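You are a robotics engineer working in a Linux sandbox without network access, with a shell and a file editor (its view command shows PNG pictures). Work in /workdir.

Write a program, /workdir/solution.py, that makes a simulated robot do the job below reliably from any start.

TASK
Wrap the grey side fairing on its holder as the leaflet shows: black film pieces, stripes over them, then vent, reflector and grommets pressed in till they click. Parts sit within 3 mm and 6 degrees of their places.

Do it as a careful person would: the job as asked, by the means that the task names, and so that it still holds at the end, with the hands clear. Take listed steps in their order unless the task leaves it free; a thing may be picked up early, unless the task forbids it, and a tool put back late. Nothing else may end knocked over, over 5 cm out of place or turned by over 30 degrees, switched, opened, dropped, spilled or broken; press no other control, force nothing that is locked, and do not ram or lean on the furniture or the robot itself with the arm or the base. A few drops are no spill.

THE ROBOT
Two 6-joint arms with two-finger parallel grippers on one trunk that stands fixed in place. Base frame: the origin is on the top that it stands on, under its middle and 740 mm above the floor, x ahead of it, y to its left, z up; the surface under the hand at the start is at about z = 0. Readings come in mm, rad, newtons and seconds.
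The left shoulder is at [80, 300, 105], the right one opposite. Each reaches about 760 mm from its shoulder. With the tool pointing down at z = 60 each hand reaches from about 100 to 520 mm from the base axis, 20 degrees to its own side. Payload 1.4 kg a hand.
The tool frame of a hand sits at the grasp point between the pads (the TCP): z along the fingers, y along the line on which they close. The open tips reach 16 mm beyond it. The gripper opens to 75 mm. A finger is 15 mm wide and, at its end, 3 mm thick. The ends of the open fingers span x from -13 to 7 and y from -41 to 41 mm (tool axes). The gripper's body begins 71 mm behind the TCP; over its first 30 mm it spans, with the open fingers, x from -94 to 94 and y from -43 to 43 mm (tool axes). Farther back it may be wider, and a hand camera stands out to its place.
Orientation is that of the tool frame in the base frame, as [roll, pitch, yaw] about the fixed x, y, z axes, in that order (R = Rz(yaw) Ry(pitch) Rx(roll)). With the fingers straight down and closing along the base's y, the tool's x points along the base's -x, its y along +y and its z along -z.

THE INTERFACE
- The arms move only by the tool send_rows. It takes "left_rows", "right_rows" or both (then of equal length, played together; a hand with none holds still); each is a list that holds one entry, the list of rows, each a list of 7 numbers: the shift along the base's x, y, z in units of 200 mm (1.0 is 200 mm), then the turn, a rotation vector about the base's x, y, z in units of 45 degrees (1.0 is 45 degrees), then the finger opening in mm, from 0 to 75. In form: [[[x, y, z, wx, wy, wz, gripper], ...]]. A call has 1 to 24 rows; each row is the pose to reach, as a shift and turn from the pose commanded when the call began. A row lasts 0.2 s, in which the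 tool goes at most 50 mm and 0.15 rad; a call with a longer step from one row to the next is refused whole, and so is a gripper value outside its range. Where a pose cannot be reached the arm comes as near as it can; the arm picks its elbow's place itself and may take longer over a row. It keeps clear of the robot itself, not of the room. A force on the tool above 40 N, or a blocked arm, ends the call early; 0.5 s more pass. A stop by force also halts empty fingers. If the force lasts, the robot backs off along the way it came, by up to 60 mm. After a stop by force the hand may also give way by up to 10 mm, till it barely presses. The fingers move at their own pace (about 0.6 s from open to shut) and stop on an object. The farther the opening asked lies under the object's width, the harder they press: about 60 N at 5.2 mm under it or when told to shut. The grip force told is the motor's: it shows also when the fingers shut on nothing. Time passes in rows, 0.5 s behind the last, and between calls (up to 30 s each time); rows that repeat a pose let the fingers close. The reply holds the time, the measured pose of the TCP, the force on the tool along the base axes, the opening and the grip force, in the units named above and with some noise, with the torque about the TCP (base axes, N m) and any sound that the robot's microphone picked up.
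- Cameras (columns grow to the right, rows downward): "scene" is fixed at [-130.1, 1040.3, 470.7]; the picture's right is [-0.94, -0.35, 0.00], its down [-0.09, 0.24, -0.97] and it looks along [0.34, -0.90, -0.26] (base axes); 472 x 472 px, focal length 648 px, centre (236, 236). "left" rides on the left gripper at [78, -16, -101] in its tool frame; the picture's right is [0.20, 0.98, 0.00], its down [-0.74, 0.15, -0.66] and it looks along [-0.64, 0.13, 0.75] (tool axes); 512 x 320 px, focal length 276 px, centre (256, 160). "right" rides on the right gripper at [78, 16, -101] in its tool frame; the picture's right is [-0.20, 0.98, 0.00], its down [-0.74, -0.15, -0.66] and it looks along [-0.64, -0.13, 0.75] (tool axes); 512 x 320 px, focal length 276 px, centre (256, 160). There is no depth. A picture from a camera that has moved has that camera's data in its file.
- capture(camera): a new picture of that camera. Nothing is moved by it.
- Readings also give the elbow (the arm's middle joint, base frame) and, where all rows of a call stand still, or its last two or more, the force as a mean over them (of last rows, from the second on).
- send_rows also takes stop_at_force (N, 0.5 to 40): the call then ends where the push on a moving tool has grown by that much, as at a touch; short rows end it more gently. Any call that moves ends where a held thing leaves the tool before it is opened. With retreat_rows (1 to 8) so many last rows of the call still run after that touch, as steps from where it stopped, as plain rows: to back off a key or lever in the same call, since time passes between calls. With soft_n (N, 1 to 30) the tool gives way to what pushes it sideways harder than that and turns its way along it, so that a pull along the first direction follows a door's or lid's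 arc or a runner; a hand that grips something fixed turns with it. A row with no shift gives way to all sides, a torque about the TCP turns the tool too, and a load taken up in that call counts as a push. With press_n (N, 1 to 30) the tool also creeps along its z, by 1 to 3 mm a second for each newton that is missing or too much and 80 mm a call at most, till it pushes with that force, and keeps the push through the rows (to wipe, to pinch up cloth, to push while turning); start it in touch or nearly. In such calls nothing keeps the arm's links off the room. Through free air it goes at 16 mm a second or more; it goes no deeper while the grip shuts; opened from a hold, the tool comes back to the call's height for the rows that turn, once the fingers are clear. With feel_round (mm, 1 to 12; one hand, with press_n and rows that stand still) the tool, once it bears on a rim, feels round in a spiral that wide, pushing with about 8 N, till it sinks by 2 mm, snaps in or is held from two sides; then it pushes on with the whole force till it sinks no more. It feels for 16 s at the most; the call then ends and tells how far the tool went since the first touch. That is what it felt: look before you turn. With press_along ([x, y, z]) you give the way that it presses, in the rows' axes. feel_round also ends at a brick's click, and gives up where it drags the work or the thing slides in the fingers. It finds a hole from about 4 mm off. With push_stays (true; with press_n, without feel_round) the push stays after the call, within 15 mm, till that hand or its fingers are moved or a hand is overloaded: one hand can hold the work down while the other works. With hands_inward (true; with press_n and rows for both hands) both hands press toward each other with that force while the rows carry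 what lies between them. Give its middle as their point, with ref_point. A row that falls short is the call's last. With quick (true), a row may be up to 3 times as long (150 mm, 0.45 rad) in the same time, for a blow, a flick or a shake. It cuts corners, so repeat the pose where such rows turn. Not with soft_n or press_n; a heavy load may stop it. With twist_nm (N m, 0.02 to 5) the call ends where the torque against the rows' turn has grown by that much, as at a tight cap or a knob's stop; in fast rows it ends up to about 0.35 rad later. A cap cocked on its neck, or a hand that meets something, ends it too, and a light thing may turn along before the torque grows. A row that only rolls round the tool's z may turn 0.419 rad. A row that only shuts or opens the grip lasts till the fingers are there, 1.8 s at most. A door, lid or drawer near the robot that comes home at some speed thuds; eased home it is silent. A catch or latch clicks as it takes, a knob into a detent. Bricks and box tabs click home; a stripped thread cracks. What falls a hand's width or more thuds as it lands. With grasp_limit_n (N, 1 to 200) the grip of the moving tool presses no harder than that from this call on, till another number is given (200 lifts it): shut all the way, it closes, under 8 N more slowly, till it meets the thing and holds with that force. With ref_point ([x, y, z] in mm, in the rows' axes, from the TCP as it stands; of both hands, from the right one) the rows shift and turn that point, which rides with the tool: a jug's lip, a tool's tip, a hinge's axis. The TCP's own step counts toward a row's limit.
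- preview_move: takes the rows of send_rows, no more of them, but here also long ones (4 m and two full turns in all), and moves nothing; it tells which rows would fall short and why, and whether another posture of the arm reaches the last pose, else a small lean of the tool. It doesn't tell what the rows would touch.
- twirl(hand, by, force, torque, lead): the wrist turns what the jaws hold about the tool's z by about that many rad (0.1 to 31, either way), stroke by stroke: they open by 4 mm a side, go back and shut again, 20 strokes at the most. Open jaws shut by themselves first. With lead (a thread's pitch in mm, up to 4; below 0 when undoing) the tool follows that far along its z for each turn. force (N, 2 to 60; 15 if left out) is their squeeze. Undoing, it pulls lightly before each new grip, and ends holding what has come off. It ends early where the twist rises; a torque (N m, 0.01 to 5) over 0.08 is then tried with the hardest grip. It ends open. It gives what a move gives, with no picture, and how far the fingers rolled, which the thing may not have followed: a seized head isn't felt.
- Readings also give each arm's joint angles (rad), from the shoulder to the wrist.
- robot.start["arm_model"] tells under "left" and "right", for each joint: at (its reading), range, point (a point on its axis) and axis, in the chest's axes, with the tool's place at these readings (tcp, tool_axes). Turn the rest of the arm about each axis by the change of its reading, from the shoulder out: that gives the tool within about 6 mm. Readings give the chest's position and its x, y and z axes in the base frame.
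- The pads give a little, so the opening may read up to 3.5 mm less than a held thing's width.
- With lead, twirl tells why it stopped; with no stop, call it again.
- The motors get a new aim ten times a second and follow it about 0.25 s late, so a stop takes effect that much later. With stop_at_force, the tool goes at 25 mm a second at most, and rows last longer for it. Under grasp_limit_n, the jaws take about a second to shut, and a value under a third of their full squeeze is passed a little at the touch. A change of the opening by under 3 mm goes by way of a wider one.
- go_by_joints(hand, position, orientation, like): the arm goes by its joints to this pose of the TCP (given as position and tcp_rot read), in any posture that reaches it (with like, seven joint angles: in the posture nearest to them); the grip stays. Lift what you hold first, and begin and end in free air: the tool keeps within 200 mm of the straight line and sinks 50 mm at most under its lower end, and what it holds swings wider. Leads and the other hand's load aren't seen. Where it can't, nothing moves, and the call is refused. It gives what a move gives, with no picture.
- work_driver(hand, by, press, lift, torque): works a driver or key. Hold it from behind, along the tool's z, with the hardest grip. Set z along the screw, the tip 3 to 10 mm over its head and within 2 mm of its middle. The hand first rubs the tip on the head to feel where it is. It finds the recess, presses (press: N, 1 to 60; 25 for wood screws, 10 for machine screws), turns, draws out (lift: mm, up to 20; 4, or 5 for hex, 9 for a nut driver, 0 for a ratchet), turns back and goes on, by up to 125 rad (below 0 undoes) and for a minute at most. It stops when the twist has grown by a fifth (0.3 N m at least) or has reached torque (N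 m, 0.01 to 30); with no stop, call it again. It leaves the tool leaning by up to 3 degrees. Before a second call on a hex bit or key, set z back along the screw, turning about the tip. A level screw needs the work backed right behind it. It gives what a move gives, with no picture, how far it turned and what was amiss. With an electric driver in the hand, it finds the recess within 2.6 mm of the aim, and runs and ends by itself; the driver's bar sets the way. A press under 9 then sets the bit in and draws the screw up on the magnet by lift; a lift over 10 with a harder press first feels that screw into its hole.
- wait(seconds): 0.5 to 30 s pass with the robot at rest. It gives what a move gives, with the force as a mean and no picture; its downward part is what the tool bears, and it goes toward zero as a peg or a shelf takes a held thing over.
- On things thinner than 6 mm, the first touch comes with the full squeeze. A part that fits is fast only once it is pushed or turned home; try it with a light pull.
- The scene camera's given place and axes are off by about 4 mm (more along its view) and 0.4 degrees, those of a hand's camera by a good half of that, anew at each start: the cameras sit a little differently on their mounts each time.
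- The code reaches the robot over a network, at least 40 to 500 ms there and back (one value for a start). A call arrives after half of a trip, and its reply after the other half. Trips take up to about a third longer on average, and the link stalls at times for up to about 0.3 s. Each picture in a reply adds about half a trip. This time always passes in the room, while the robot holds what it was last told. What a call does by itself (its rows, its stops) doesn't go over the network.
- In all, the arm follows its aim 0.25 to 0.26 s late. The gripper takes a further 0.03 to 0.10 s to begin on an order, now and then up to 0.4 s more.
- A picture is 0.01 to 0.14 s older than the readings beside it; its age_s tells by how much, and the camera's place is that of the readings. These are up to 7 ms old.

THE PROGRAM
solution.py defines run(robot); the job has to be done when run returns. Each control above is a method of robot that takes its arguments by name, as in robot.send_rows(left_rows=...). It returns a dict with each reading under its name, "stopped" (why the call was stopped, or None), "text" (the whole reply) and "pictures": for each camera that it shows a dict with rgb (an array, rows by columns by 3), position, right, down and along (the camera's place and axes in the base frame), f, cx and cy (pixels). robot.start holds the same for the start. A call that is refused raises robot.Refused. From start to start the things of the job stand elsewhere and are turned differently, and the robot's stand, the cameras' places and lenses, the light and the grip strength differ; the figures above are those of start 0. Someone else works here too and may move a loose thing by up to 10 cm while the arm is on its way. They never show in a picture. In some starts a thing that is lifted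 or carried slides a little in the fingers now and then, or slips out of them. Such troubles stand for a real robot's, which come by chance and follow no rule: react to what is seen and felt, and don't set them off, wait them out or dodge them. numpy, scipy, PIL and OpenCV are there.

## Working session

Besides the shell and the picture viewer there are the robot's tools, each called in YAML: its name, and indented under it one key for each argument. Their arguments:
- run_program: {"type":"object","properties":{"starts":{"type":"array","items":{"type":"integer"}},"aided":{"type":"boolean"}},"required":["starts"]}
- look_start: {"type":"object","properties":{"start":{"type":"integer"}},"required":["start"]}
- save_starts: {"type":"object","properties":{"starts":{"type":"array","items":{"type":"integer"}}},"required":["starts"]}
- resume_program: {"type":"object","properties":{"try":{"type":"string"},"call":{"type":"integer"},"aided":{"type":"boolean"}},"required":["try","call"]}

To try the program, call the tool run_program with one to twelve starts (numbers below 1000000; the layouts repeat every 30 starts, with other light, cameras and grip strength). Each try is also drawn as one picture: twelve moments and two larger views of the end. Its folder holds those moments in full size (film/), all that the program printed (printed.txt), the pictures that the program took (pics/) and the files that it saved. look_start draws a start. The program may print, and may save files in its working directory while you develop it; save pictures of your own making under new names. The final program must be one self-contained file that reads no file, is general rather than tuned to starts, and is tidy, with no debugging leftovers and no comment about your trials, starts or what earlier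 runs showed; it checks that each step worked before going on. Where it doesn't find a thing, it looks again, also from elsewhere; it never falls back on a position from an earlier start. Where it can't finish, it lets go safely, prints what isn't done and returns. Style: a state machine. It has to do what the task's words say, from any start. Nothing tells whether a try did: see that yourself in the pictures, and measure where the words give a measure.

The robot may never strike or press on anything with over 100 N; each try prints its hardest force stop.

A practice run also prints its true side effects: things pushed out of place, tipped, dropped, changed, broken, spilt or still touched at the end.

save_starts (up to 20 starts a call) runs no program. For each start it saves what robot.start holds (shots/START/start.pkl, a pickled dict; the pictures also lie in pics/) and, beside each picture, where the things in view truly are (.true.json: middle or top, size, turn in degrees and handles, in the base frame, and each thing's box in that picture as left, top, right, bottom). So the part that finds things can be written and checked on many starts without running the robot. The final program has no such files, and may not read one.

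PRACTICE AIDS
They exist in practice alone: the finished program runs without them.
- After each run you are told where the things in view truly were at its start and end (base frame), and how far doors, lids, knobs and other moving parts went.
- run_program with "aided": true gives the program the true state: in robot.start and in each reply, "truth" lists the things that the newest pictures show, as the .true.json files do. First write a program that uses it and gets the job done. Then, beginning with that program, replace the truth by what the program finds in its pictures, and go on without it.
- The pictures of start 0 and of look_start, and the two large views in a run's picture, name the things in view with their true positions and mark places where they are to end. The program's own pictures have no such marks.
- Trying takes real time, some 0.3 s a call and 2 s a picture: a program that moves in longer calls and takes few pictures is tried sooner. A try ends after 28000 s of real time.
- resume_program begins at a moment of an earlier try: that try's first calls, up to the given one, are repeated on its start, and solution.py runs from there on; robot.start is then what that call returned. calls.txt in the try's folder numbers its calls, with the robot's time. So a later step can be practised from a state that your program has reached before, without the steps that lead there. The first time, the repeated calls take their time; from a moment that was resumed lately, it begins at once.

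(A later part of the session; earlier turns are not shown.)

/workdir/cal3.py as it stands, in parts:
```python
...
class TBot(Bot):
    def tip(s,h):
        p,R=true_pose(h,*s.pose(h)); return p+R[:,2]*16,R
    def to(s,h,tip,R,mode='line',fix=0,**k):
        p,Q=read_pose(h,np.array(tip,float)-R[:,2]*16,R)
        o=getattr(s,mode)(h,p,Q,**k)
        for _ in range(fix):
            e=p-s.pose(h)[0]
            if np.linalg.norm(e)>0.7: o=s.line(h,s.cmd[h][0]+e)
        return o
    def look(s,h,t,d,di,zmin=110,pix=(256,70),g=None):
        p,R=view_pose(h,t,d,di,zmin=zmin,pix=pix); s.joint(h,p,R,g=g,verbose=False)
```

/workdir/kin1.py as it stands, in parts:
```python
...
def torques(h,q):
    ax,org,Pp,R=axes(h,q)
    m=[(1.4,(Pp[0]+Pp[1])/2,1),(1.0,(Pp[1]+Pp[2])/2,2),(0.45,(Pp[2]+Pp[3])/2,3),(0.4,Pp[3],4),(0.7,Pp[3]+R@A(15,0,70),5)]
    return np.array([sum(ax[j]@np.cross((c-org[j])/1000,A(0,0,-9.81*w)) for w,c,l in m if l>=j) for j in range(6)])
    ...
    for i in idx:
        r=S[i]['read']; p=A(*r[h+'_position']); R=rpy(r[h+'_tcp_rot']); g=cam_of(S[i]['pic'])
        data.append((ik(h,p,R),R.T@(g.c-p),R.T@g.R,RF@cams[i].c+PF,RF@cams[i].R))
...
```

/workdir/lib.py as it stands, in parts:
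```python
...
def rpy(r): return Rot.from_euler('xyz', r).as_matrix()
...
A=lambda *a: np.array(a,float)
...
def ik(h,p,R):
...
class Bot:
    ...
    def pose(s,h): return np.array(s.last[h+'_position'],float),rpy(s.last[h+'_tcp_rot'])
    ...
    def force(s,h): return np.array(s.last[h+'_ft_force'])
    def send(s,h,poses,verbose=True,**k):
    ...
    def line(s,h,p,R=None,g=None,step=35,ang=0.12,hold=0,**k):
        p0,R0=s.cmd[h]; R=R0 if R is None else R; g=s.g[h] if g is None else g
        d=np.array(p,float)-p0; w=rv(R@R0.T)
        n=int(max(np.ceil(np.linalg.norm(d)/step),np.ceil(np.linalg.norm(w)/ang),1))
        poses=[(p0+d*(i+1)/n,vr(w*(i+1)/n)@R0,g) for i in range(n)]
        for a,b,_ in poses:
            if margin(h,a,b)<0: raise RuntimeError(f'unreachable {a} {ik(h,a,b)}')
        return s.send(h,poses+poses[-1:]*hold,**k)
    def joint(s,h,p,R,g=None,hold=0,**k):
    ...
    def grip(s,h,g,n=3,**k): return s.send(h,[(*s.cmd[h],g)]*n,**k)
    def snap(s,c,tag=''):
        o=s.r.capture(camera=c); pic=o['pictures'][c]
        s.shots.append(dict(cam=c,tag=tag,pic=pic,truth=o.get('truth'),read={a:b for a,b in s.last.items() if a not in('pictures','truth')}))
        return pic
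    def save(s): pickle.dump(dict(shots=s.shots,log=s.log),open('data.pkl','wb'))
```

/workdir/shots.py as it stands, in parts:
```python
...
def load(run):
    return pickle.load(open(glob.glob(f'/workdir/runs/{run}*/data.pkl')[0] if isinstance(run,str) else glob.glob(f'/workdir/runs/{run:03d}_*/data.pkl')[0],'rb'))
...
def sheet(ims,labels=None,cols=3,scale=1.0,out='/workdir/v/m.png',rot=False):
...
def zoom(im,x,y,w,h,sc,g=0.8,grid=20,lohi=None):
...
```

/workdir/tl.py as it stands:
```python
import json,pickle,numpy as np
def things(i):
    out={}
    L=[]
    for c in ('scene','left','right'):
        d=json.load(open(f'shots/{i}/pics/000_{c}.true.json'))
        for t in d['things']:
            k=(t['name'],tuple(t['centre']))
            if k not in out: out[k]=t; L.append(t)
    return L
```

View /workdir/v/m.png

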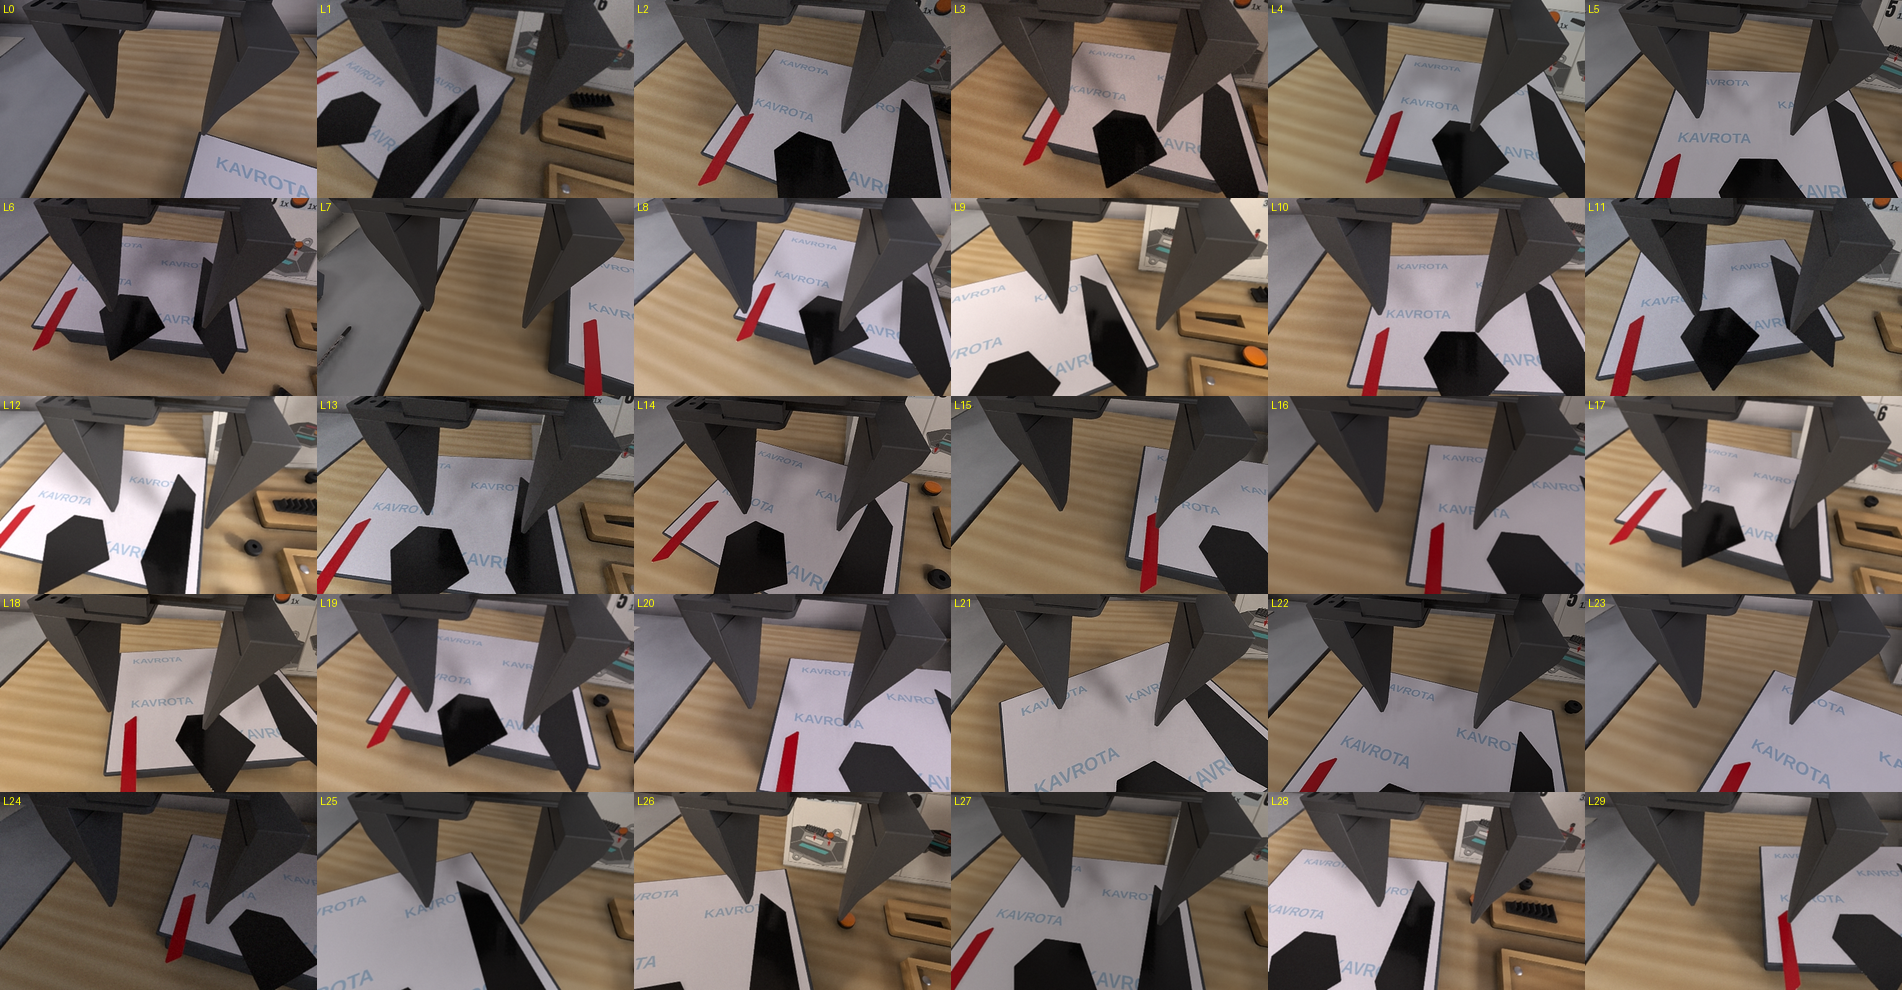

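```bash
cd /workdir; cat > /tmp/z.py <<'E'
import sys; sys.path.insert(0,'/workdir')
from shots import *
S=load(7)['shots']
ims=[zoom(np.ascontiguousarray(S[i]['pic']['rgb'][::-1,::-1]),166,185,180,130,3.6,g=0.45) for i in range(42,48)]
sheet(ims,cols=3)
E
python3 /tmp/z.py; python3 -c "
from tl import *
for t in things(3): print({k:v for k,v in t.items() if k!='box'})"
```

```text
{'name': 'long black film piece', 'centre': [434.0, -257.0, 70.0], 'size': [166.0, 42.0, 0.0], 'yaw': 180.0, 'tilt': 0, 'foot_top_z': [70.0, 71.0]}
{'name': 'teal vinyl stripe', 'centre': [402.0, -413.0, 70.0], 'size': [102.0, 12.0, 0.0], 'yaw': 180.0, 'tilt': 0, 'foot_top_z': [70.0, 71.0]}
{'name': 'tapered black film piece', 'centre': [429.0, 196.0, 70.0], 'size': [156.0, 41.0, 0.0], 'yaw': 0.0, 'tilt': 0, 'foot_top_z': [70.0, 71.0]}
{'name': 'red vinyl stripe', 'centre': [391.0, 354.0, 70.0], 'size': [80.0, 12.0, 0.0], 'yaw': 0.0, 'tilt': 0, 'foot_top_z': [68.0, 71.0]}
{'name': 'pointed black film piece', 'centre': [390.0, 277.0, 70.0], 'size': [75.0, 71.0, 0.0], 'yaw': 0.0, 'tilt': 0, 'foot_top_z': [70.0, 71.0]}
{'name': 'short black film piece', 'centre': [380.0, -337.0, 70.0], 'size': [61.0, 81.0, 0.0], 'yaw': 180.0, 'tilt': 0, 'foot_top_z': [70.0, 71.0]}
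{'name': 'black vent grille', 'centre': [193.0, 224.0, 10.0], 'size': [65.0, 28.0, 19.0], 'yaw': 10.0, 'tilt': 0, 'foot_top_z': [0.0, 19.0]}
{'name': 'orange reflector', 'centre': [343.0, 241.0, 10.0], 'size': [24.0, 24.0, 20.0], 'yaw': 175.0, 'tilt': 0, 'foot_top_z': [0.0, 20.0]}
{'name': 'rubber grommet', 'centre': [345.0, 146.0, 9.0], 'size': [19.0, 19.0, 17.0], 'yaw': 39.0, 'tilt': 0, 'foot_top_z': [0.0, 17.0]}
{'name': 'rubber grommet', 'centre': [547.0, 66.0, 9.0], 'size': [19.0, 19.0, 17.0], 'yaw': -1.0, 'tilt': 0, 'foot_top_z': [0.0, 17.0]}
{'name': 'rubber grommet', 'centre': [481.0, -183.0, 16.0], 'size': [19.0, 19.0, 17.0], 'yaw': -51.0, 'tilt': 5, 'foot_top_z': [6.0, 26.0]}
{'name': 'liner block', 'centre': [459.0, 270.0, 35.0], 'size': [210.0, 168.0, 70.0], 'yaw': -90.0, 'tilt': 0, 'foot_top_z': [0.0, 70.0]}
{'name': 'liner block', 'centre': [459.0, -330.0, 35.0], 'size': [210.0, 168.0, 70.0], 'yaw': -90.0, 'tilt': 0, 'foot_top_z': [0.0, 70.0]}
{'name': 'orange felt squeegee', 'centre': [237.0, -358.0, 5.0], 'size': [100.0, 75.0, 9.0], 'yaw': -59.0, 'tilt': 0, 'foot_top_z': [0.0, 9.0]}
{'name': 'stepped side panel', 'centre': [394.0, -520.0, 64.0], 'size': [6.0, 146.0, 117.0], 'yaw': -90.0, 'tilt': 0, 'foot_top_z': [5.0, 122.0]}
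{'name': 'grey side fairing', 'centre': [318.0, -41.0, 27.0], 'size': [272.0, 164.0, 30.0], 'yaw': -90.0, 'tilt': 0, 'foot_top_z': [12.0, 42.0]}
```

View /workdir/v/m.png

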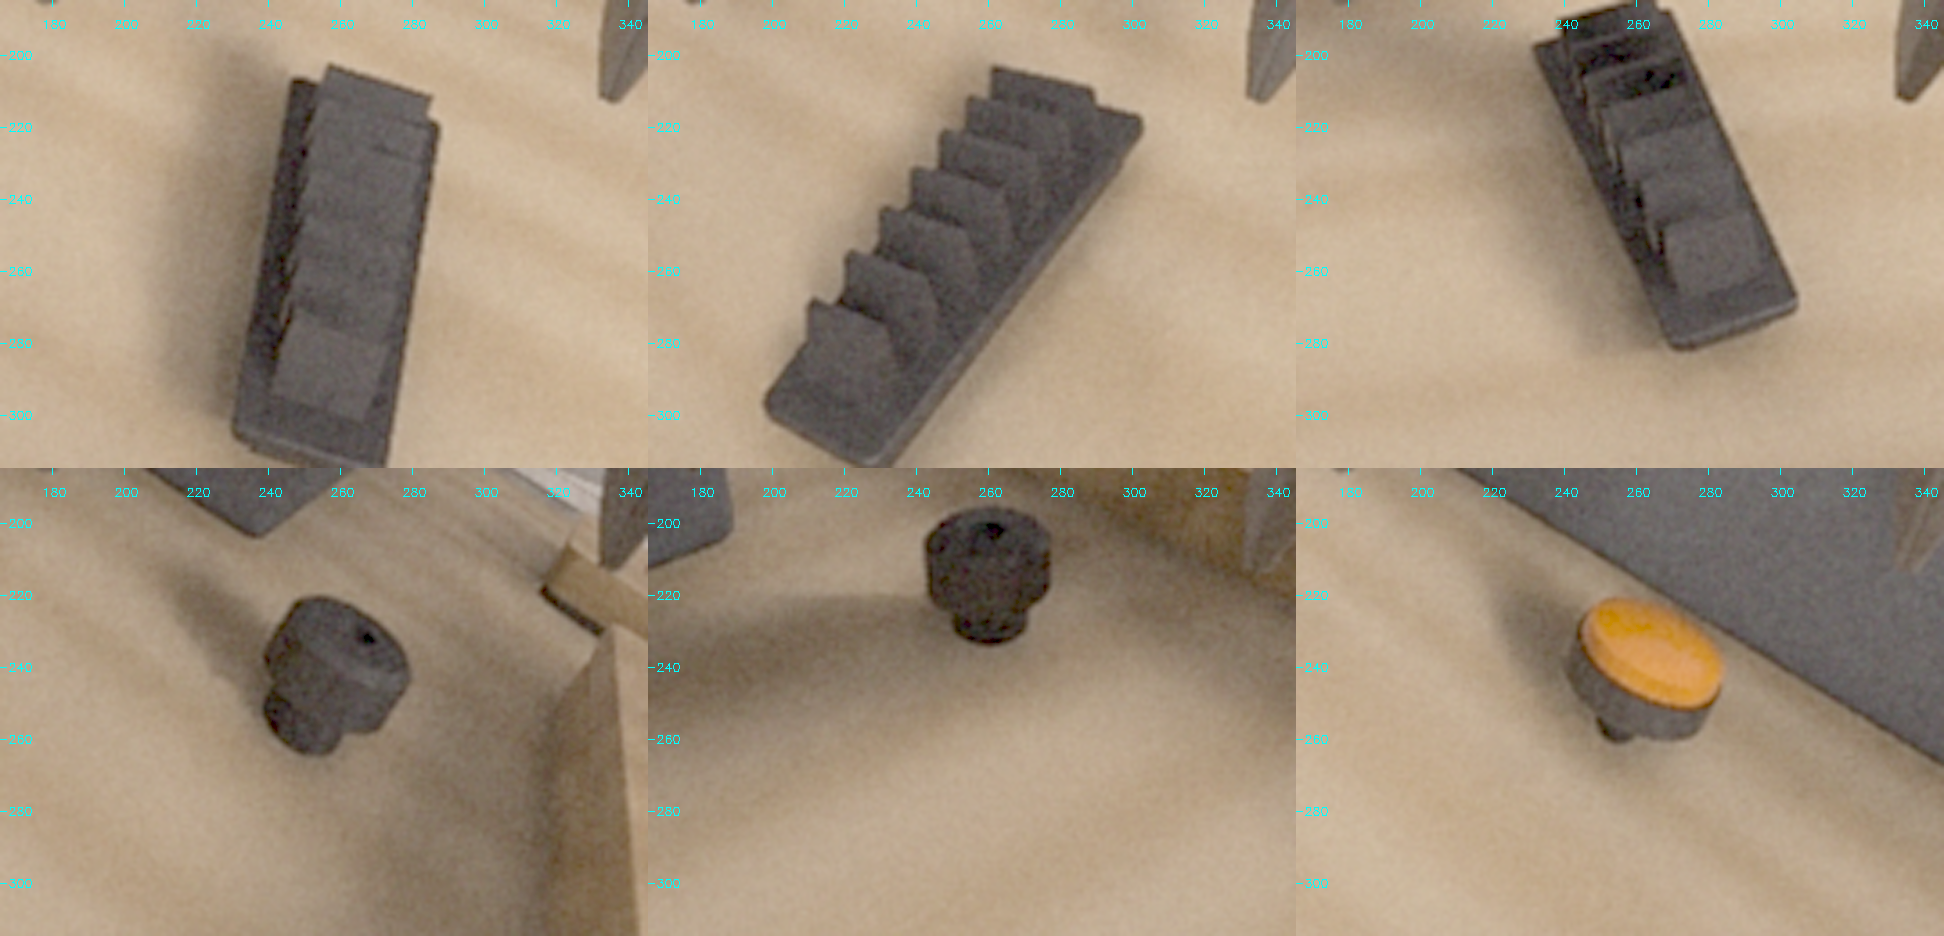

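```bash
cd /workdir; cat > fr.py <<'E'
from vis import *; from shots import *; from kin1 import torques
import matplotlib; matplotlib.use('Agg'); import matplotlib.pyplot as plt
fig,ax=plt.subplots(4,6,figsize=(19,11))
for run,col in ((7,'b'),(9,'g'),(10,'c'),(12,'k'),(3,'r'),(2,'m')):
    try: L=load(run)['log']
    except Exception as e: print(run,e); continue
    prev={}
    for h,c,o in L:
        qc=ik(h,*c); qm=ik(h,A(*o[h+'_position']),rpy(o[h+'_tcp_rot']))
        if qc is None or qm is None: continue
        if h in prev and not o['stopped']:
            d=np.degrees(qc-prev[h]); e=np.degrees(qm-qc); t=torques(h,qc)
            for j in range(6):
                r=0 if h=='left' else 2
                ax[r,j].plot(np.arcsinh(d[j]*3),e[j],col+'.',ms=4); ax[r,j].set_ylim(-.8,.8); ax[r,j].grid(True)
                ax[r+1,j].plot(t[j] if j else np.degrees(qc[j]),e[j],col+('^' if d[j]>0 else 'v'),ms=3); ax[r+1,j].set_ylim(-.8,.8)
        prev[h]=qc
plt.tight_layout(); plt.savefig('v/m.png',dpi=90)
E
python3 fr.py
```

```text
Traceback (most recent call last):
  File "/workdir/fr.py", line 2, in <module>
    import matplotlib; matplotlib.use('Agg'); import matplotlib.pyplot as plt
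    ^^^^^^^^^^^^^^^^^
ModuleNotFoundError: No module named 'matplotlib'
```

View /workdir/v/m.png

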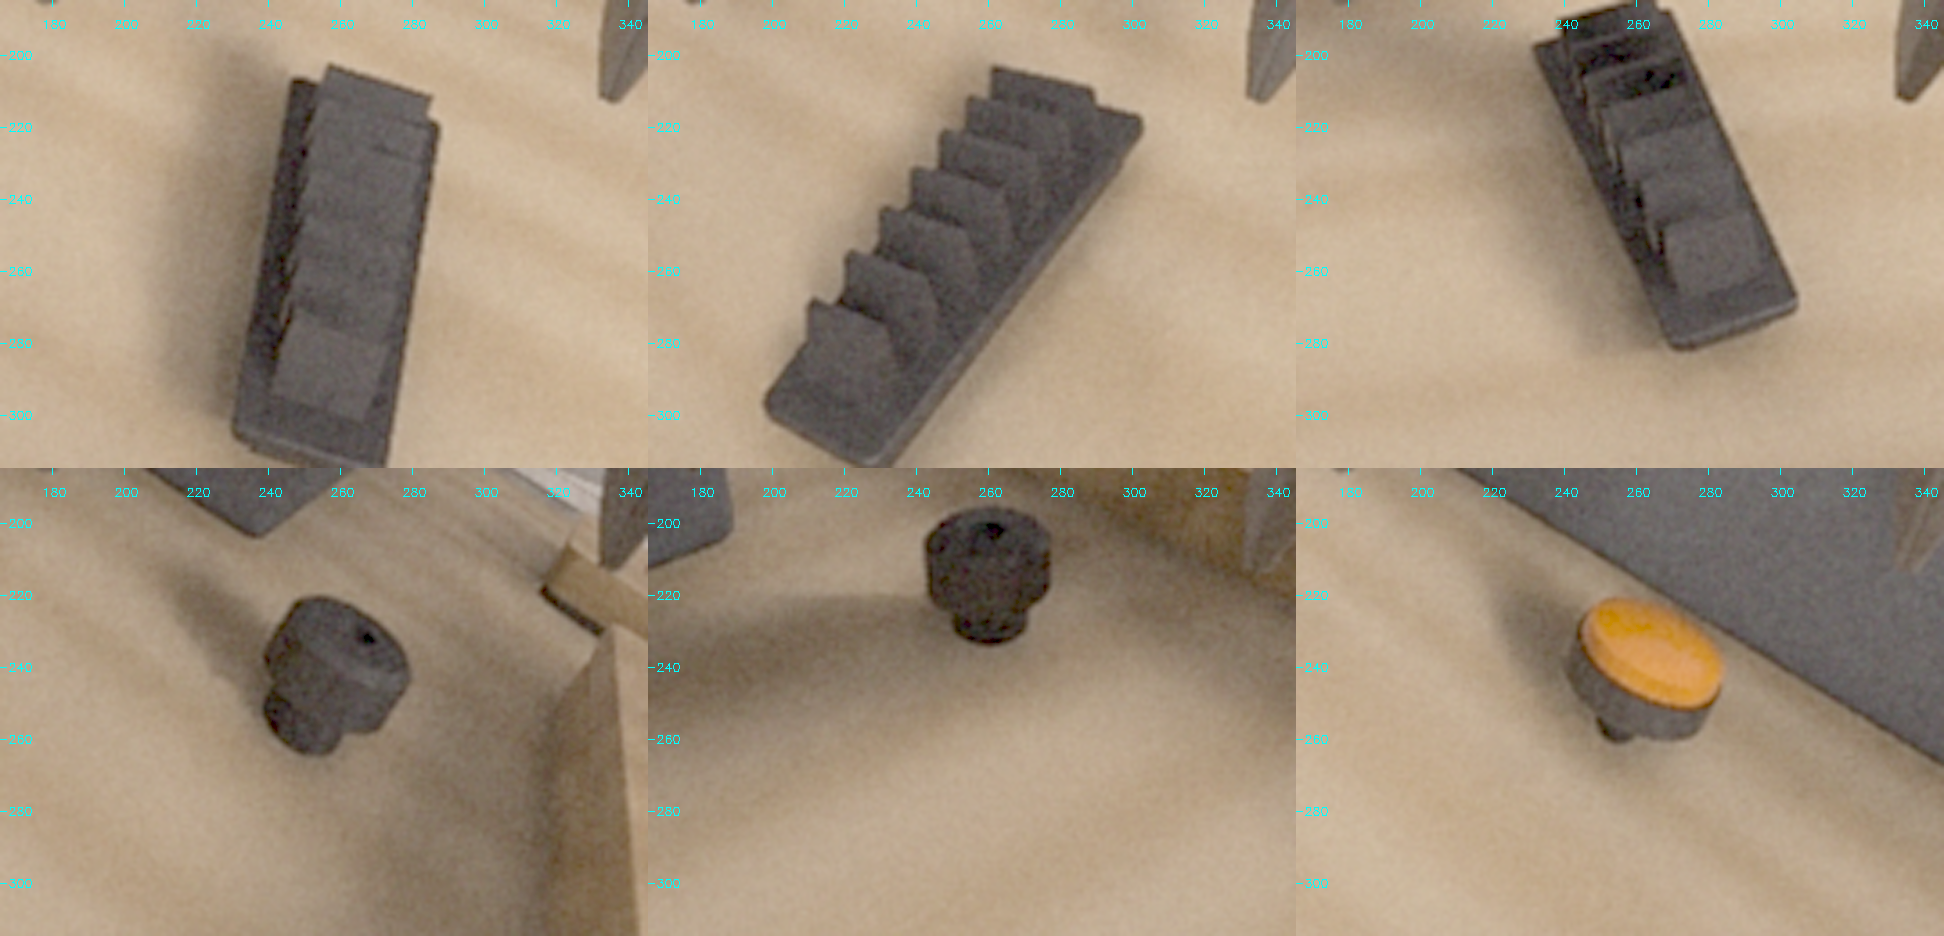

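```bash
cd /workdir; rm fr.py; cat > solution.py <<'E'
import sys; sys.path.insert(0,'/workdir')
from cal3 import *
def run(robot):
    b=Bot(robot); rec=[]
    try:
        for h in SIDE:
            p,R=b.pose(h); b.line(h,p+A(0,0,30),ry(D(-5))@R,verbose=False)
        for h in SIDE:
            b.joint(h,A(330,SIDE[h]*150,135),ry(D(-10))@DOWN,verbose=False)
            q0=ik(h,*b.cmd[h]); off=0
            def meas(tag):
                qm=ik(h,*b.pose(h)); rec.append((h,tag,off,np.degrees(qm-q0)))
                print(h[0],tag,f'{off:.2f}',np.degrees(qm-q0)-off,b.force(h))
            meas('arrive')
            sg=A(1,-1,1,-1,1,1)*0+1
            for st in [-1,.15,.15,.15,.15,.15,.15,.15,'w',-.15,-.15,-.15,-.15,-.15,-.15,-.15,'w',.5,.5,-.5,-.5,1,'w',-1,'w',-3,'w',3,'w']:
                if st=='w': b.last=robot.wait(seconds=1.0); meas('wait'); continue
                n=1+int(abs(st)>1)*2
                b.send(h,[(*fk(h,q0+D(off+st*(k+1)/n)),75) for k in range(n)],verbose=False); off+=st; meas('step')
    finally: b.save()
E
```

```text
(no output)
```

run_program:
  starts: [3,5,14]

```text
start 3: the program ran to its end; ended at 71 s after 62 calls; force stops 0; side effects: none; picture: runs/013_start3/film.png
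truly, at the start (base frame, mm): long black film piece middle [434.0, -257.0, 70.0], turned 180.0 degrees; teal vinyl stripe middle [402.0, -413.0, 70.0], turned 180.0 degrees; tapered black film piece middle [429.0, 196.0, 70.0], turned 0.0 degrees; red vinyl stripe middle [391.0, 354.0, 70.0], turned 0.0 degrees; pointed black film piece middle [390.0, 277.0, 70.0], turned 0.0 degrees; short black film piece middle [380.0, -337.0, 70.0], turned 180.0 degrees; black vent grille middle [193.0, 224.0, 10.0], turned 10.0 degrees; orange reflector middle [343.0, 241.0, 10.0], turned 175.0 degrees; rubber grommet middle [345.0, 146.0, 9.0], turned 39.0 degrees; rubber grommet middle [547.0, 66.0, 9.0], turned -1.0 degrees; rubber grommet middle [481.0, -183.0, 16.0], turned -51.0 degrees; liner block middle [459.0, 270.0, 35.0], turned -90.0 degrees; liner block middle [459.0, -330.0, 35.0], turned -90.0 degrees; orange felt squeegee middle [237.0, -358.0, 5.0], turned -59.0 degrees; stepped side panel middle [394.0, -520.0, 64.0], turned -90.0 degrees; grey side fairing middle [318.0, -41.0, 27.0], turned -90.0 degrees
truly, at the end (base frame, mm): long black film piece middle [434.0, -257.0, 70.0], turned 180.0 degrees; teal vinyl stripe middle [402.0, -413.0, 70.0], turned 180.0 degrees; tapered black film piece middle [429.0, 196.0, 70.0], turned 0.0 degrees; red vinyl stripe middle [391.0, 354.0, 70.0], turned 0.0 degrees; pointed black film piece middle [390.0, 277.0, 70.0], turned 0.0 degrees; short black film piece middle [380.0, -337.0, 70.0], turned 180.0 degrees; black vent grille middle [193.0, 224.0, 10.0], turned 10.0 degrees; rubber grommet middle [345.0, 146.0, 9.0], turned 39.0 degrees; rubber grommet middle [547.0, 66.0, 9.0], turned -1.0 degrees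; rubber grommet middle [481.0, -183.0, 16.0], turned -51.0 degrees; grey side fairing middle [318.0, -41.0, 27.0], turned -90.0 degrees; liner block middle [459.0, 270.0, 35.0], turned -90.0 degrees; fittings board middle [481.0, -31.0, 8.0], turned -95.0 degrees; liner block middle [459.0, -330.0, 35.0], turned -90.0 degrees; orange felt squeegee middle [237.0, -358.0, 5.0], turned -59.0 degrees; side fairing leaflet middle [671.0, -7.0, 133.0], turned -90.0 degrees
 0.00 [-0.18 -0.46 -0.02 -0.22 -0.21 -0.32] [-3.1  1.2 -1.9]
l wait 0.00 [-0.23 -0.45  0.1  -0.23 -0.43 -0.37] [-0.1  1.1  0.1]
l step -1.00 [ 0.09 -0.11  0.7  -0.24  0.15  0.05] [ 3.2 -0.7  2.1]
l wait -1.00 [ 0.15 -0.01  0.61 -0.16  0.23  0.2 ] [ 0.7 -0.1  0.3]
l step -4.00 [ 0.15 -0.08  0.82 -0.15  0.36  0.1 ] [ 3.1 -1.4  1.4]
l wait -4.00 [ 0.17 -0.14  0.88 -0.31  0.42  0.21] [0.3 0.8 0.2]
l step -1.00 [-0.07 -0.82  0.62 -0.63 -0.22 -0.25] [-1.  -0.7  0.2]
l wait -1.00 [-0.06 -0.74  0.64 -0.62 -0.16 -0.03] [-0.2  0.3  0.8]
r arrive 0.00 [ 0.2   0.37 -0.12  0.15 -0.29  0.14] [2.1 0.9 1.5]
r step -1.00 [0.39 0.24 0.31 0.19 0.04 0.42] [1.8 1.3 2.3]
r step -0.85 [ 0.24  0.07  0.25 -0.18  0.11  0.36] [ 1.1  0.1 -0.6]
r step -0.70 [ 0.14 -0.13  0.2  -0.25 -0.05  0.15] [1.  1.2 0.8]
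r step -0.55 [ 0.04 -0.12  0.02 -0.08  0.07 -0.02] [1.1 0.9 1.2]
r step -0.40 [ 0.08 -0.16  0.16 -0.19  0.15 -0.12] [-3.3 -1.  -2. ]
r step -0.25 [ 0.02 -0.1   0.09 -0.23  0.01 -0.15] [-2.4 -2.1 -1.9]
r step -0.10 [ 0.01 -0.3   0.04 -0.27  0.04 -0.26] [-1.5 -0.3 -0.7]
r step 0.05 [-0.12 -0.24  0.1  -0.13 -0.09 -0.04] [-0.3 -0.7  0.3]
r wait 0.05 [-0.17 -0.26  0.13 -0.19 -0.2  -0.09] [-1.1 -0.8  0. ]
r step -0.10 [-0.11 -0.    0.06  0.17 -0.11  0.03] [ 0.  -0.8  0.6]
r step -0.25 [ 0.01  0.21 -0.02  0.28  0.14  0.14] [-0.3  0.   0. ]
r step -0.40 [-0.02  0.28  0.16  0.32 -0.03 -0.13] [-1.9 -1.  -2.4]
r step -0.55 [ 0.11  0.41 -0.05  0.26  0.11  0.  ] [-2.4 -0.6 -2.1]
r step -0.70 [0.22 0.2  0.12 0.09 0.22 0.18] [0.1 0.4 0.6]
r step -0.85 [ 0.23  0.37 -0.02  0.27  0.17  0.28] [1.5 2.1 0.5]
r step -1.00 [ 0.09  0.16 -0.    0.2   0.03  0.08] [1.3 1.2 1.5]
r wait -1.00 [-0.01  0.27 -0.1   0.25  0.14  0.11] [0.4 1.5 0.6]
r step -0.50 [-0.22 -0.19 -0.38  0.04 -0.13 -0.06] [-0.7  0.9  1. ]
r step 0.00 [-0.12 -0.4   0.01 -0.13 -0.2  -0.25] [2.6 0.5 0.5]
r step -0.50 [ 0.28  0.13 -0.1   0.33  0.09  0.1 ] [2.1 1.2 1.5]
r step -1.00 [0.08 0.47 0.18 0.44 0.08 0.26] [-0.4 -0.8 -1.4]
r step 0.00 [-0.28 -0.47 -0.23 -0.18 -0.15 -0.31] [-2.  -0.7 -1. ]
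r wait 0.00 [-0.2  -0.28 -0.28 -0.05 -0.14 -0.22] [-0.5 -0.4  0.2]
r step -1.00 [ 0.07  0.41  0.06  0.49  0.06 -0.12] [1.4 1.4 0. ]
r wait -1.00 [-0.01  0.13  0.17  0.1   0.09 -0.12] [ 0.6 -0.1 -0.1]
r step -4.00 [0.16 0.31 0.31 0.2  0.28 0.52] [-1.  -0.2 -2. ]
r wait -4.00 [0.16 0.32 0.28 0.22 0.28 0.52] [0.  0.4 0.2]
r step -1.00 [-0.15 -0.08 -0.28 -0.42 -0.33 -0.14] [0.7 0.5 1. ]
r wait -1.00 [-0.14 -0.09 -0.28 -0.4  -0.33 -0.14] [ 0.5 -0.5  0.7]

start 5: the program ran to its end; ended at 66 s after 62 calls; force stops 0; side effects: none; picture: runs/013_start5/film.png
truly, at the start (base frame, mm): long black film piece middle [414.0, -321.0, 70.0], turned 179.0 degrees; teal vinyl stripe middle [378.0, -477.0, 70.0], turned 179.0 degrees; tapered black film piece middle [398.0, 191.0, 70.0], turned 11.0 degrees; red vinyl stripe middle [330.0, 342.0, 70.0], turned 11.0 degrees; pointed black film piece middle [344.0, 268.0, 70.0], turned 11.0 degrees; short black film piece middle [359.0, -400.0, 70.0], turned 179.0 degrees; black vent grille middle [475.0, 15.0, 19.0], turned -90.0 degrees; orange reflector middle [421.0, 109.0, 10.0], turned -58.0 degrees; rubber grommet middle [540.0, 35.0, 9.0], turned 143.0 degrees; rubber grommet middle [427.0, 19.0, 9.0], turned 96.0 degrees; rubber grommet middle [390.0, -252.0, 9.0], turned 103.0 degrees; liner block middle [413.0, 273.0, 35.0], turned -79.0 degrees; liner block middle [437.0, -394.0, 35.0], turned -91.0 degrees; orange felt squeegee middle [212.0, -309.0, 5.0], turned -84.0 degrees; grey side fairing middle [318.0, -91.0, 27.0], turned -90.0 degrees; fittings board middle [475.0, -80.0, 8.0], turned -90.0 degrees
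truly, at the end (base frame, mm): long black film piece middle [414.0, -321.0, 70.0], turned 179.0 degrees; tapered black film piece middle [398.0, 191.0, 70.0], turned 11.0 degrees; red vinyl stripe middle [330.0, 342.0, 70.0], turned 11.0 degrees; pointed black film piece middle [344.0, 268.0, 70.0], turned 11.0 degrees; short black film piece middle [359.0, -400.0, 70.0], turned 179.0 degrees; black vent grille middle [475.0, 15.0, 19.0], turned -90.0 degrees; orange reflector middle [421.0, 109.0, 10.0], turned -58.0 degrees; rubber grommet middle [540.0, 35.0, 9.0], turned 143.0 degrees; rubber grommet middle [427.0, 19.0, 9.0], turned 96.0 degrees; rubber grommet middle [390.0, -252.0, 9.0], turned 103.0 degrees; grey side fairing middle [318.0, -91.0, 27.0], turned -90.0 degrees; liner block middle [413.0, 273.0, 35.0], turned -79.0 degrees; fittings board middle [475.0, -80.0, 8.0], turned -90.0 degrees; orange felt squeegee middle [212.0, -309.0, 5.0], turned -84.0 degrees; liner block middle [437.0, -394.0, 35.0], turned -91.0 degrees; side fairing leaflet middle [669.0, -80.0, 133.0], turned -90.0 degrees
 0.00 [-0.3  -0.47  0.01 -0.45 -0.19 -0.3 ] [ 0.6 -1.   0.4]
l wait 0.00 [-0.27 -0.5   0.04 -0.48 -0.13 -0.28] [ 0.1 -0.1  0.4]
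l step -1.00 [ 0.18  0.34  0.42  0.17  0.17 -0.1 ] [0.9 0.  0. ]
l wait -1.00 [ 0.13  0.32  0.42  0.18  0.19 -0.03] [ 0.4 -0.1 -0.1]
l step -4.00 [0.35 0.17 0.09 0.21 0.35 0.26] [ 2.2 -1.4  1.4]
l wait -4.00 [0.15 0.2  0.06 0.23 0.32 0.19] [ 0.3 -0.9  0.4]
l step -1.00 [-0.2  -0.19 -0.22 -0.15 -0.24 -0.19] [-3.   0.9 -1.1]
l wait -1.00 [-0.25 -0.21 -0.2  -0.15 -0.24 -0.18] [-0.4 -0.4  0. ]
r arrive 0.00 [-0.03  0.33 -0.16  0.31 -0.39 -0.19] [2.4 0.9 0.8]
r step -1.00 [0.25 0.47 0.08 0.47 0.43 0.24] [-0.2  0.5  0.4]
r step -0.85 [ 0.09  0.18 -0.03  0.2   0.27  0.12] [0.4 0.  0.6]
r step -0.70 [ 0.15  0.07 -0.25  0.08  0.11 -0.05] [ 0.8  0.7 -0.2]
r step -0.55 [ 0.04 -0.01 -0.14 -0.02  0.06 -0.08] [-0.6 -0.7  0.1]
r step -0.40 [-0.21 -0.14 -0.09 -0.2  -0.23 -0.37] [0.3 0.6 0.7]
r step -0.25 [-0.22  0.06 -0.15 -0.12 -0.29  0.02] [-0.5 -0.8  0. ]
r step -0.10 [-0.16 -0.07 -0.13 -0.12 -0.28  0.  ] [-0.2 -0.2 -0.7]
r step 0.05 [-0.26 -0.01 -0.18 -0.04 -0.27 -0.17] [1.7 1.  1.1]
r wait 0.05 [-0.06  0.05 -0.1  -0.01 -0.07 -0.09] [0.4 0.1 0.1]
r step -0.10 [-0.06  0.14  0.02 -0.03 -0.05  0.02] [2.4 0.2 0.6]
r step -0.25 [ 0.12  0.33 -0.04  0.19  0.15  0.19] [-0.5  0.  -0.3]
r step -0.40 [ 0.17  0.37 -0.02  0.13  0.32  0.21] [ 0.8  0.3 -0.6]
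r step -0.55 [ 0.14  0.26 -0.    0.18  0.13  0.25] [2.4 1.2 1.5]
r step -0.70 [ 0.11  0.43 -0.18  0.37  0.28  0.36] [-1.1  0.1  0. ]
r step -0.85 [ 0.1   0.39 -0.04  0.15  0.17  0.03] [1.  1.6 0.1]
r step -1.00 [0.2  0.39 0.13 0.22 0.29 0.11] [ 0.1  0.1 -0.7]
r wait -1.00 [0.22 0.4  0.12 0.23 0.29 0.13] [ 0.5 -0.9 -0.4]
r step -0.50 [-0.03 -0.07 -0.14 -0.17 -0.07  0.02] [-1.2 -0.9 -0.3]
r step 0.00 [-0.2  -0.13 -0.32 -0.22 -0.23 -0.17] [-2.  -0.5 -0.6]
r step -0.50 [0.13 0.34 0.35 0.27 0.26 0.29] [ 1.2 -0.7 -1.4]
r step -1.00 [ 0.17  0.53 -0.33  0.59  0.37  0.03] [ 0.1  0.6 -0.8]
r step 0.00 [-0.4  -0.21 -0.23 -0.23 -0.25 -0.24] [-2.4 -0.3 -1.8]
r wait 0.00 [-0.11 -0.2  -0.22 -0.29 -0.06 -0.08] [-0.2  0.4  0.6]
r step -1.00 [ 0.14  0.51  0.35  0.23  0.32 -0.09] [-0.7 -0.3  0.5]
r wait -1.00 [0.13 0.53 0.3  0.27 0.34 0.02] [-0.4  0.4 -0.8]
r step -4.00 [ 0.15  0.32  0.21  0.2   0.31 -0.05] [-1.8 -1.5 -1.2]
r wait -4.00 [ 0.22  0.38  0.11  0.28  0.42 -0.04] [-0.9 -0.7 -0.4]
r step -1.00 [-0.05 -0.11 -0.13 -0.17 -0.21  0.1 ] [1.9 0.9 1.5]
r wait -1.00 [-0.03 -0.13 -0.07 -0.26 -0.33  0.  ] [ 0.2 -1.   0.4]

start 14: the program ran to its end; ended at 70 s after 62 calls; force stops 0; side effects: none; picture: runs/013_start14/film.png
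truly, at the start (base frame, mm): long black film piece middle [402.0, -257.0, 70.0], turned 178.0 degrees; teal vinyl stripe middle [365.0, -412.0, 70.0], turned 178.0 degrees; tapered black film piece middle [380.0, 236.0, 70.0], turned -13.0 degrees; red vinyl stripe middle [380.0, 398.0, 70.0], turned -13.0 degrees; pointed black film piece middle [365.0, 321.0, 70.0], turned -13.0 degrees; short black film piece middle [346.0, -336.0, 70.0], turned 178.0 degrees; orange reflector middle [538.0, 114.0, 10.0], turned 80.0 degrees; rubber grommet middle [537.0, -161.0, 9.0], turned 155.0 degrees; rubber grommet middle [403.0, 137.0, 9.0], turned 83.0 degrees; rubber grommet middle [538.0, -113.0, 9.0], turned 156.0 degrees; liner block middle [426.0, 301.0, 35.0], turned -103.0 degrees; liner block middle [424.0, -330.0, 35.0], turned -92.0 degrees; orange felt squeegee middle [259.0, -367.0, 5.0], turned -77.0 degrees; stepped side panel middle [394.0, -520.0, 64.0], turned -90.0 degrees; stepped side panel middle [394.0, -565.0, 64.0], turned -90.0 degrees; grey side fairing middle [318.0, -41.0, 27.0], turned -90.0 degrees
truly, at the end (base frame, mm): long black film piece middle [402.0, -257.0, 70.0], turned 178.0 degrees; teal vinyl stripe middle [365.0, -412.0, 70.0], turned 178.0 degrees; tapered black film piece middle [380.0, 236.0, 70.0], turned -13.0 degrees; red vinyl stripe middle [380.0, 398.0, 70.0], turned -13.0 degrees; pointed black film piece middle [365.0, 321.0, 70.0], turned -13.0 degrees; short black film piece middle [346.0, -336.0, 70.0], turned 178.0 degrees; black vent grille middle [525.0, -13.0, 10.0], turned 93.0 degrees; orange reflector middle [538.0, 114.0, 10.0], turned 80.0 degrees; rubber grommet middle [537.0, -161.0, 9.0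], turned 155.0 degrees; rubber grommet middle [403.0, 137.0, 9.0], turned 83.0 degrees; rubber grommet middle [538.0, -113.0, 9.0], turned 156.0 degrees; grey side fairing middle [318.0, -41.0, 27.0], turned -90.0 degrees; liner block middle [426.0, 301.0, 35.0], turned -103.0 degrees; liner block middle [424.0, -330.0, 35.0], turned -92.0 degrees; fittings board middle [475.0, -30.0, 8.0], turned -90.0 degrees; orange felt squeegee middle [259.0, -367.0, 5.0], turned -77.0 degrees
.06 0.34] [-1.6  1.6 -1.8]
l step 0.00 [ 0.04 -0.24 -0.11 -0.17 -0.05 -0.01] [-1.2  1.1 -1.7]
l wait 0.00 [ 0.05 -0.28 -0.07 -0.12 -0.15 -0.  ] [ 0.1 -0.2 -0.4]
l step -1.00 [0.29 0.47 0.34 0.18 0.3  0.28] [ 0.3  0.4 -1.5]
l wait -1.00 [ 0.21  0.2   0.43 -0.16  0.17  0.15] [-0.3 -0.8  0.7]
l step -4.00 [0.09 0.32 0.39 0.09 0.36 0.22] [-0.5  1.7 -1.6]
l wait -4.00 [0.11 0.35 0.36 0.12 0.44 0.24] [ 0.5 -0.5  0.1]
l step -1.00 [-0.16 -0.11 -0.26 -0.36 -0.52 -0.13] [ 2.1 -2.   0.8]
l wait -1.00 [ 0.03 -0.11  0.02 -0.25 -0.26  0.01] [-0.3 -0.1  0. ]
r arrive 0.00 [ 0.35  0.45 -0.11  0.34  0.01  0.08] [3.2 1.7 0.5]
r step -1.00 [0.28 0.01 0.37 0.04 0.17 0.27] [ 1.5  0.2 -0.1]
r step -0.85 [ 0.12 -0.08  0.12  0.11  0.12  0.13] [1.2 0.3 0.4]
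r step -0.70 [ 0.2  -0.21  0.08  0.01 -0.06 -0.01] [3.3 0.7 1.6]
r step -0.55 [ 0.07 -0.35  0.03 -0.09 -0.14 -0.06] [0.2 0.  0.1]
r step -0.40 [-0.12 -0.17 -0.15  0.07 -0.24 -0.32] [-3.3 -1.8 -1.9]
r step -0.25 [-0.    0.05 -0.12  0.08 -0.14 -0.26] [ 0.1  0.  -0.1]
r step -0.10 [-0.11 -0.11  0.01 -0.14 -0.39 -0.35] [-0.4 -0.7 -0.6]
r step 0.05 [-0.07  0.12 -0.24  0.21 -0.27  0.04] [-0.8 -1.3 -0.5]
r wait 0.05 [-0.07  0.12 -0.24  0.21 -0.27  0.04] [-0.3  0.1 -0.8]
r step -0.10 [ 0.09  0.13 -0.03  0.13  0.03  0.06] [ 0.  -0.3 -0.5]
r step -0.25 [0.19 0.24 0.06 0.32 0.06 0.09] [ 1.6 -0.2 -0.1]
r step -0.40 [ 0.14  0.46 -0.1   0.38  0.2   0.31] [-0.8  0.2  0.2]
r step -0.55 [0.17 0.44 0.12 0.32 0.25 0.43] [-0.8 -0.1 -0.8]
r step -0.70 [0.11 0.18 0.02 0.27 0.1  0.07] [2.  2.1 0.5]
r step -0.85 [0.18 0.26 0.18 0.06 0.18 0.34] [0.4 0.8 0.2]
r step -1.00 [0.23 0.37 0.18 0.19 0.29 0.42] [-1.4 -0.6 -1.4]
r wait -1.00 [0.23 0.37 0.15 0.22 0.29 0.42] [-0.4  1.2 -0.5]
r step -0.50 [-0.05 -0.05  0.   -0.27  0.03  0.01] [ 0.  -0.5  1.2]
r step 0.00 [-0.16 -0.53  0.19 -0.36 -0.02 -0.13] [1.9 1.  1.7]
r step -0.50 [ 0.15  0.1   0.49 -0.04  0.23  0.06] [0.3 0.2 0.6]
r step -1.00 [-0.01  0.22  0.58  0.13  0.03  0.27] [ 0.1  0.7 -1.1]
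r step 0.00 [-0.2  -0.34 -0.15 -0.14 -0.16 -0.33] [0.5 0.4 0. ]
r wait 0.00 [-0.2  -0.25 -0.2  -0.07 -0.21 -0.33] [-0.3  0.   0.5]
r step -1.00 [ 0.09  0.28 -0.    0.29  0.16 -0.01] [2.4 1.8 1.3]
r wait -1.00 [0.11 0.28 0.03 0.25 0.19 0.12] [0.4 0.4 0.1]
r step -4.00 [-0.06  0.39 -0.03  0.36  0.03  0.04] [1.3 1.9 0.9]
r wait -4.00 [-0.15  0.33 -0.05  0.29 -0.05 -0.01] [ 0.9  0.5 -0.7]
r step -1.00 [-0.16 -0.26 -0.   -0.35 -0.4  -0.08] [2.5 1.4 1.7]
r wait -1.00 [-0.21 -0.17  0.09 -0.28 -0.4  -0.05] [-0.2  0.3  0.5]
```

```bash
cd /workdir
cat > solution.py <<'E'
import sys; sys.path.insert(0,'/workdir')
from cal3 import *
def run(robot):
    sys.stdout=open('log.txt','w',buffering=1)
    b=TBot(robot); F=lambda x,y,z: A(318+y,-41-x,z)
    def say(t):
        o=b.last; print('  >>',t,'tip',b.tip('left')[0],'F',b.force('left'),'g',o['left_opening'],o['left_gripper_force'])
    def settle(h,tip,R,tol=0.6):
        b.to(h,tip,R,hold=3,verbose=False)
        for i in range(6):
            e=tip-b.tip(h)[0]
            if np.linalg.norm(e[:2])<tol: break
            b.line(h,b.cmd[h][0]+0.7*e,hold=3,verbose=False)
        say(f'settled {i}')
    try:
        for h in SIDE:
            p,R=b.pose(h); b.line(h,p+A(0,0,30),ry(D(-5))@R,verbose=False)
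        h='left'
        for name,src,yaw,zt,op,dst,yaw2 in (('grom',A(345,146,0),0,9.5,34,F(-52.38,-68.01,24.1),-45),('refl',A(343,241,0),0,11.5,38,F(27.35,2.77,42),-45),('vent',A(193,224,0),10,6,42,F(-21.5,2.77,42),-90)):
            R=rz(D(yaw))@DOWN; R2=rz(D(yaw2))@DOWN
            b.to(h,src+A(0,0,110),R,'joint',g=op,verbose=False)
            settle(h,src+A(0,0,26),R,1.0); b.snap(h,name+' above')
            b.to(h,src+A(0,0,zt),R,step=6,hold=3,verbose=False); say('down')
            b.grip(h,0,2,grasp_limit_n=20); say('grip'); b.snap(h,name+' held')
            b.to(h,src+A(0,0,110),R,step=20,verbose=False); b.snap(h,name+' up')
            b.to(h,dst+A(0,0,75),R2,'joint',verbose=False)
            b.look('right',dst+A(0,0,45),175,(0,1,-0.25),zmin=75,pix=(256,60)); b.snap('right',name+' side')
            settle(h,dst+A(0,0,zt+3),R2); b.snap(h,name+' over'); b.snap('right',name+' over')
            for n in (2,5,10,20,30):
                p,Q=b.cmd[h]; o=b.send(h,[(p,Q,0)]*8,press_n=n); say(f'press {n}')
                if n in (5,30): b.snap('right',name+f' p{n}')
                b.cmd[h]=(b.pose(h)[0],Q)
            b.grip(h,op,2); b.line(h,b.cmd[h][0]+A(0,0,45),step=10); b.cmd[h]=b.pose(h); say('up'); b.snap(h,name+' left'); b.snap('right',name+' left')
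            b.to(h,dst+A(0,0,90),R2,verbose=False)
            b.joint('right',A(330,-280,150),ry(D(-10))@DOWN,verbose=False)
    finally: b.save()
E
```

```text
(no output)
```

run_program:
  starts: [3]
  aided: true

```text
start 3: the program crashed; ended at 42 s after 36 calls; force stops 0; side effects: none; picture: runs/014_start3/film.png
truly, at the start (base frame, mm): long black film piece middle [434.0, -257.0, 70.0], turned 180.0 degrees; teal vinyl stripe middle [402.0, -413.0, 70.0], turned 180.0 degrees; tapered black film piece middle [429.0, 196.0, 70.0], turned 0.0 degrees; red vinyl stripe middle [391.0, 354.0, 70.0], turned 0.0 degrees; pointed black film piece middle [390.0, 277.0, 70.0], turned 0.0 degrees; short black film piece middle [380.0, -337.0, 70.0], turned 180.0 degrees; black vent grille middle [193.0, 224.0, 10.0], turned 10.0 degrees; orange reflector middle [343.0, 241.0, 10.0], turned 175.0 degrees; rubber grommet middle [345.0, 146.0, 9.0], turned 39.0 degrees; rubber grommet middle [547.0, 66.0, 9.0], turned -1.0 degrees; rubber grommet middle [481.0, -183.0, 16.0], turned -51.0 degrees; liner block middle [459.0, 270.0, 35.0], turned -90.0 degrees; liner block middle [459.0, -330.0, 35.0], turned -90.0 degrees; orange felt squeegee middle [237.0, -358.0, 5.0], turned -59.0 degrees; stepped side panel middle [394.0, -520.0, 64.0], turned -90.0 degrees; grey side fairing middle [318.0, -41.0, 27.0], turned -90.0 degrees
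truly, at the end (base frame, mm): long black film piece middle [434.0, -257.0, 70.0], turned 180.0 degrees; teal vinyl stripe middle [402.0, -413.0, 70.0], turned 180.0 degrees; tapered black film piece middle [429.0, 195.0, 70.0], turned 0.0 degrees; red vinyl stripe middle [391.0, 354.0, 70.0], turned 0.0 degrees; pointed black film piece middle [391.0, 276.0, 70.0], turned 0.0 degrees; short black film piece middle [380.0, -337.0, 70.0], turned 180.0 degrees; orange reflector middle [343.0, 241.0, 10.0], turned 175.0 degrees; rubber grommet middle [345.0, 146.0, 9.0], turned 39.0 degrees; rubber grommet middle [547.0, 66.0, 9.0], turned -1.0 degrees; rubber grommet middle [481.0, -183.0, 16.0], turned -51.0 degrees; grey side fairing middle [318.0, -41.0, 27.0], turned -90.0 degrees; fittings board middle [481.0, -31.0, 8.0], turned -95.0 degrees; liner block middle [459.0, -330.0, 35.0], turned -90.0 degrees; orange felt squeegee middle [237.0, -358.0, 5.0], turned -59.0 degrees; side fairing leaflet middle [671.0, -7.0, 133.0], turned -90.0 degrees; liner block middle [459.0, 270.0, 35.0], turned -90.0 degrees
Traceback (most recent call last):
  File "solution.py", line 33, in run
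    b.grip(h,op,2); b.line(h,b.cmd[h][0]+A(0,0,45),step=10); b.cmd[h]=b.pose(h); say('up'); b.snap(h,name+' left'); b.snap('right',name+' left')
                    ~~~~~~^^^^^^^^^^^^^^^^^^^^^^^^^^^^^^^^^
  File "/workdir/lib.py", line 89, in line
    if margin(h,a,b)<0: raise RuntimeError(f'unreachable {a} {ik(h,a,b)}')
                        ^^^^^^^^^^^^^^^^^^^^^^^^^^^^^^^^^^^^^^^^^^^^^^^^^^
RuntimeError: unreachable [243.8  16.9 151.6] [-0.97  0.46  1.15  1.54  0.02 -0.15]
```

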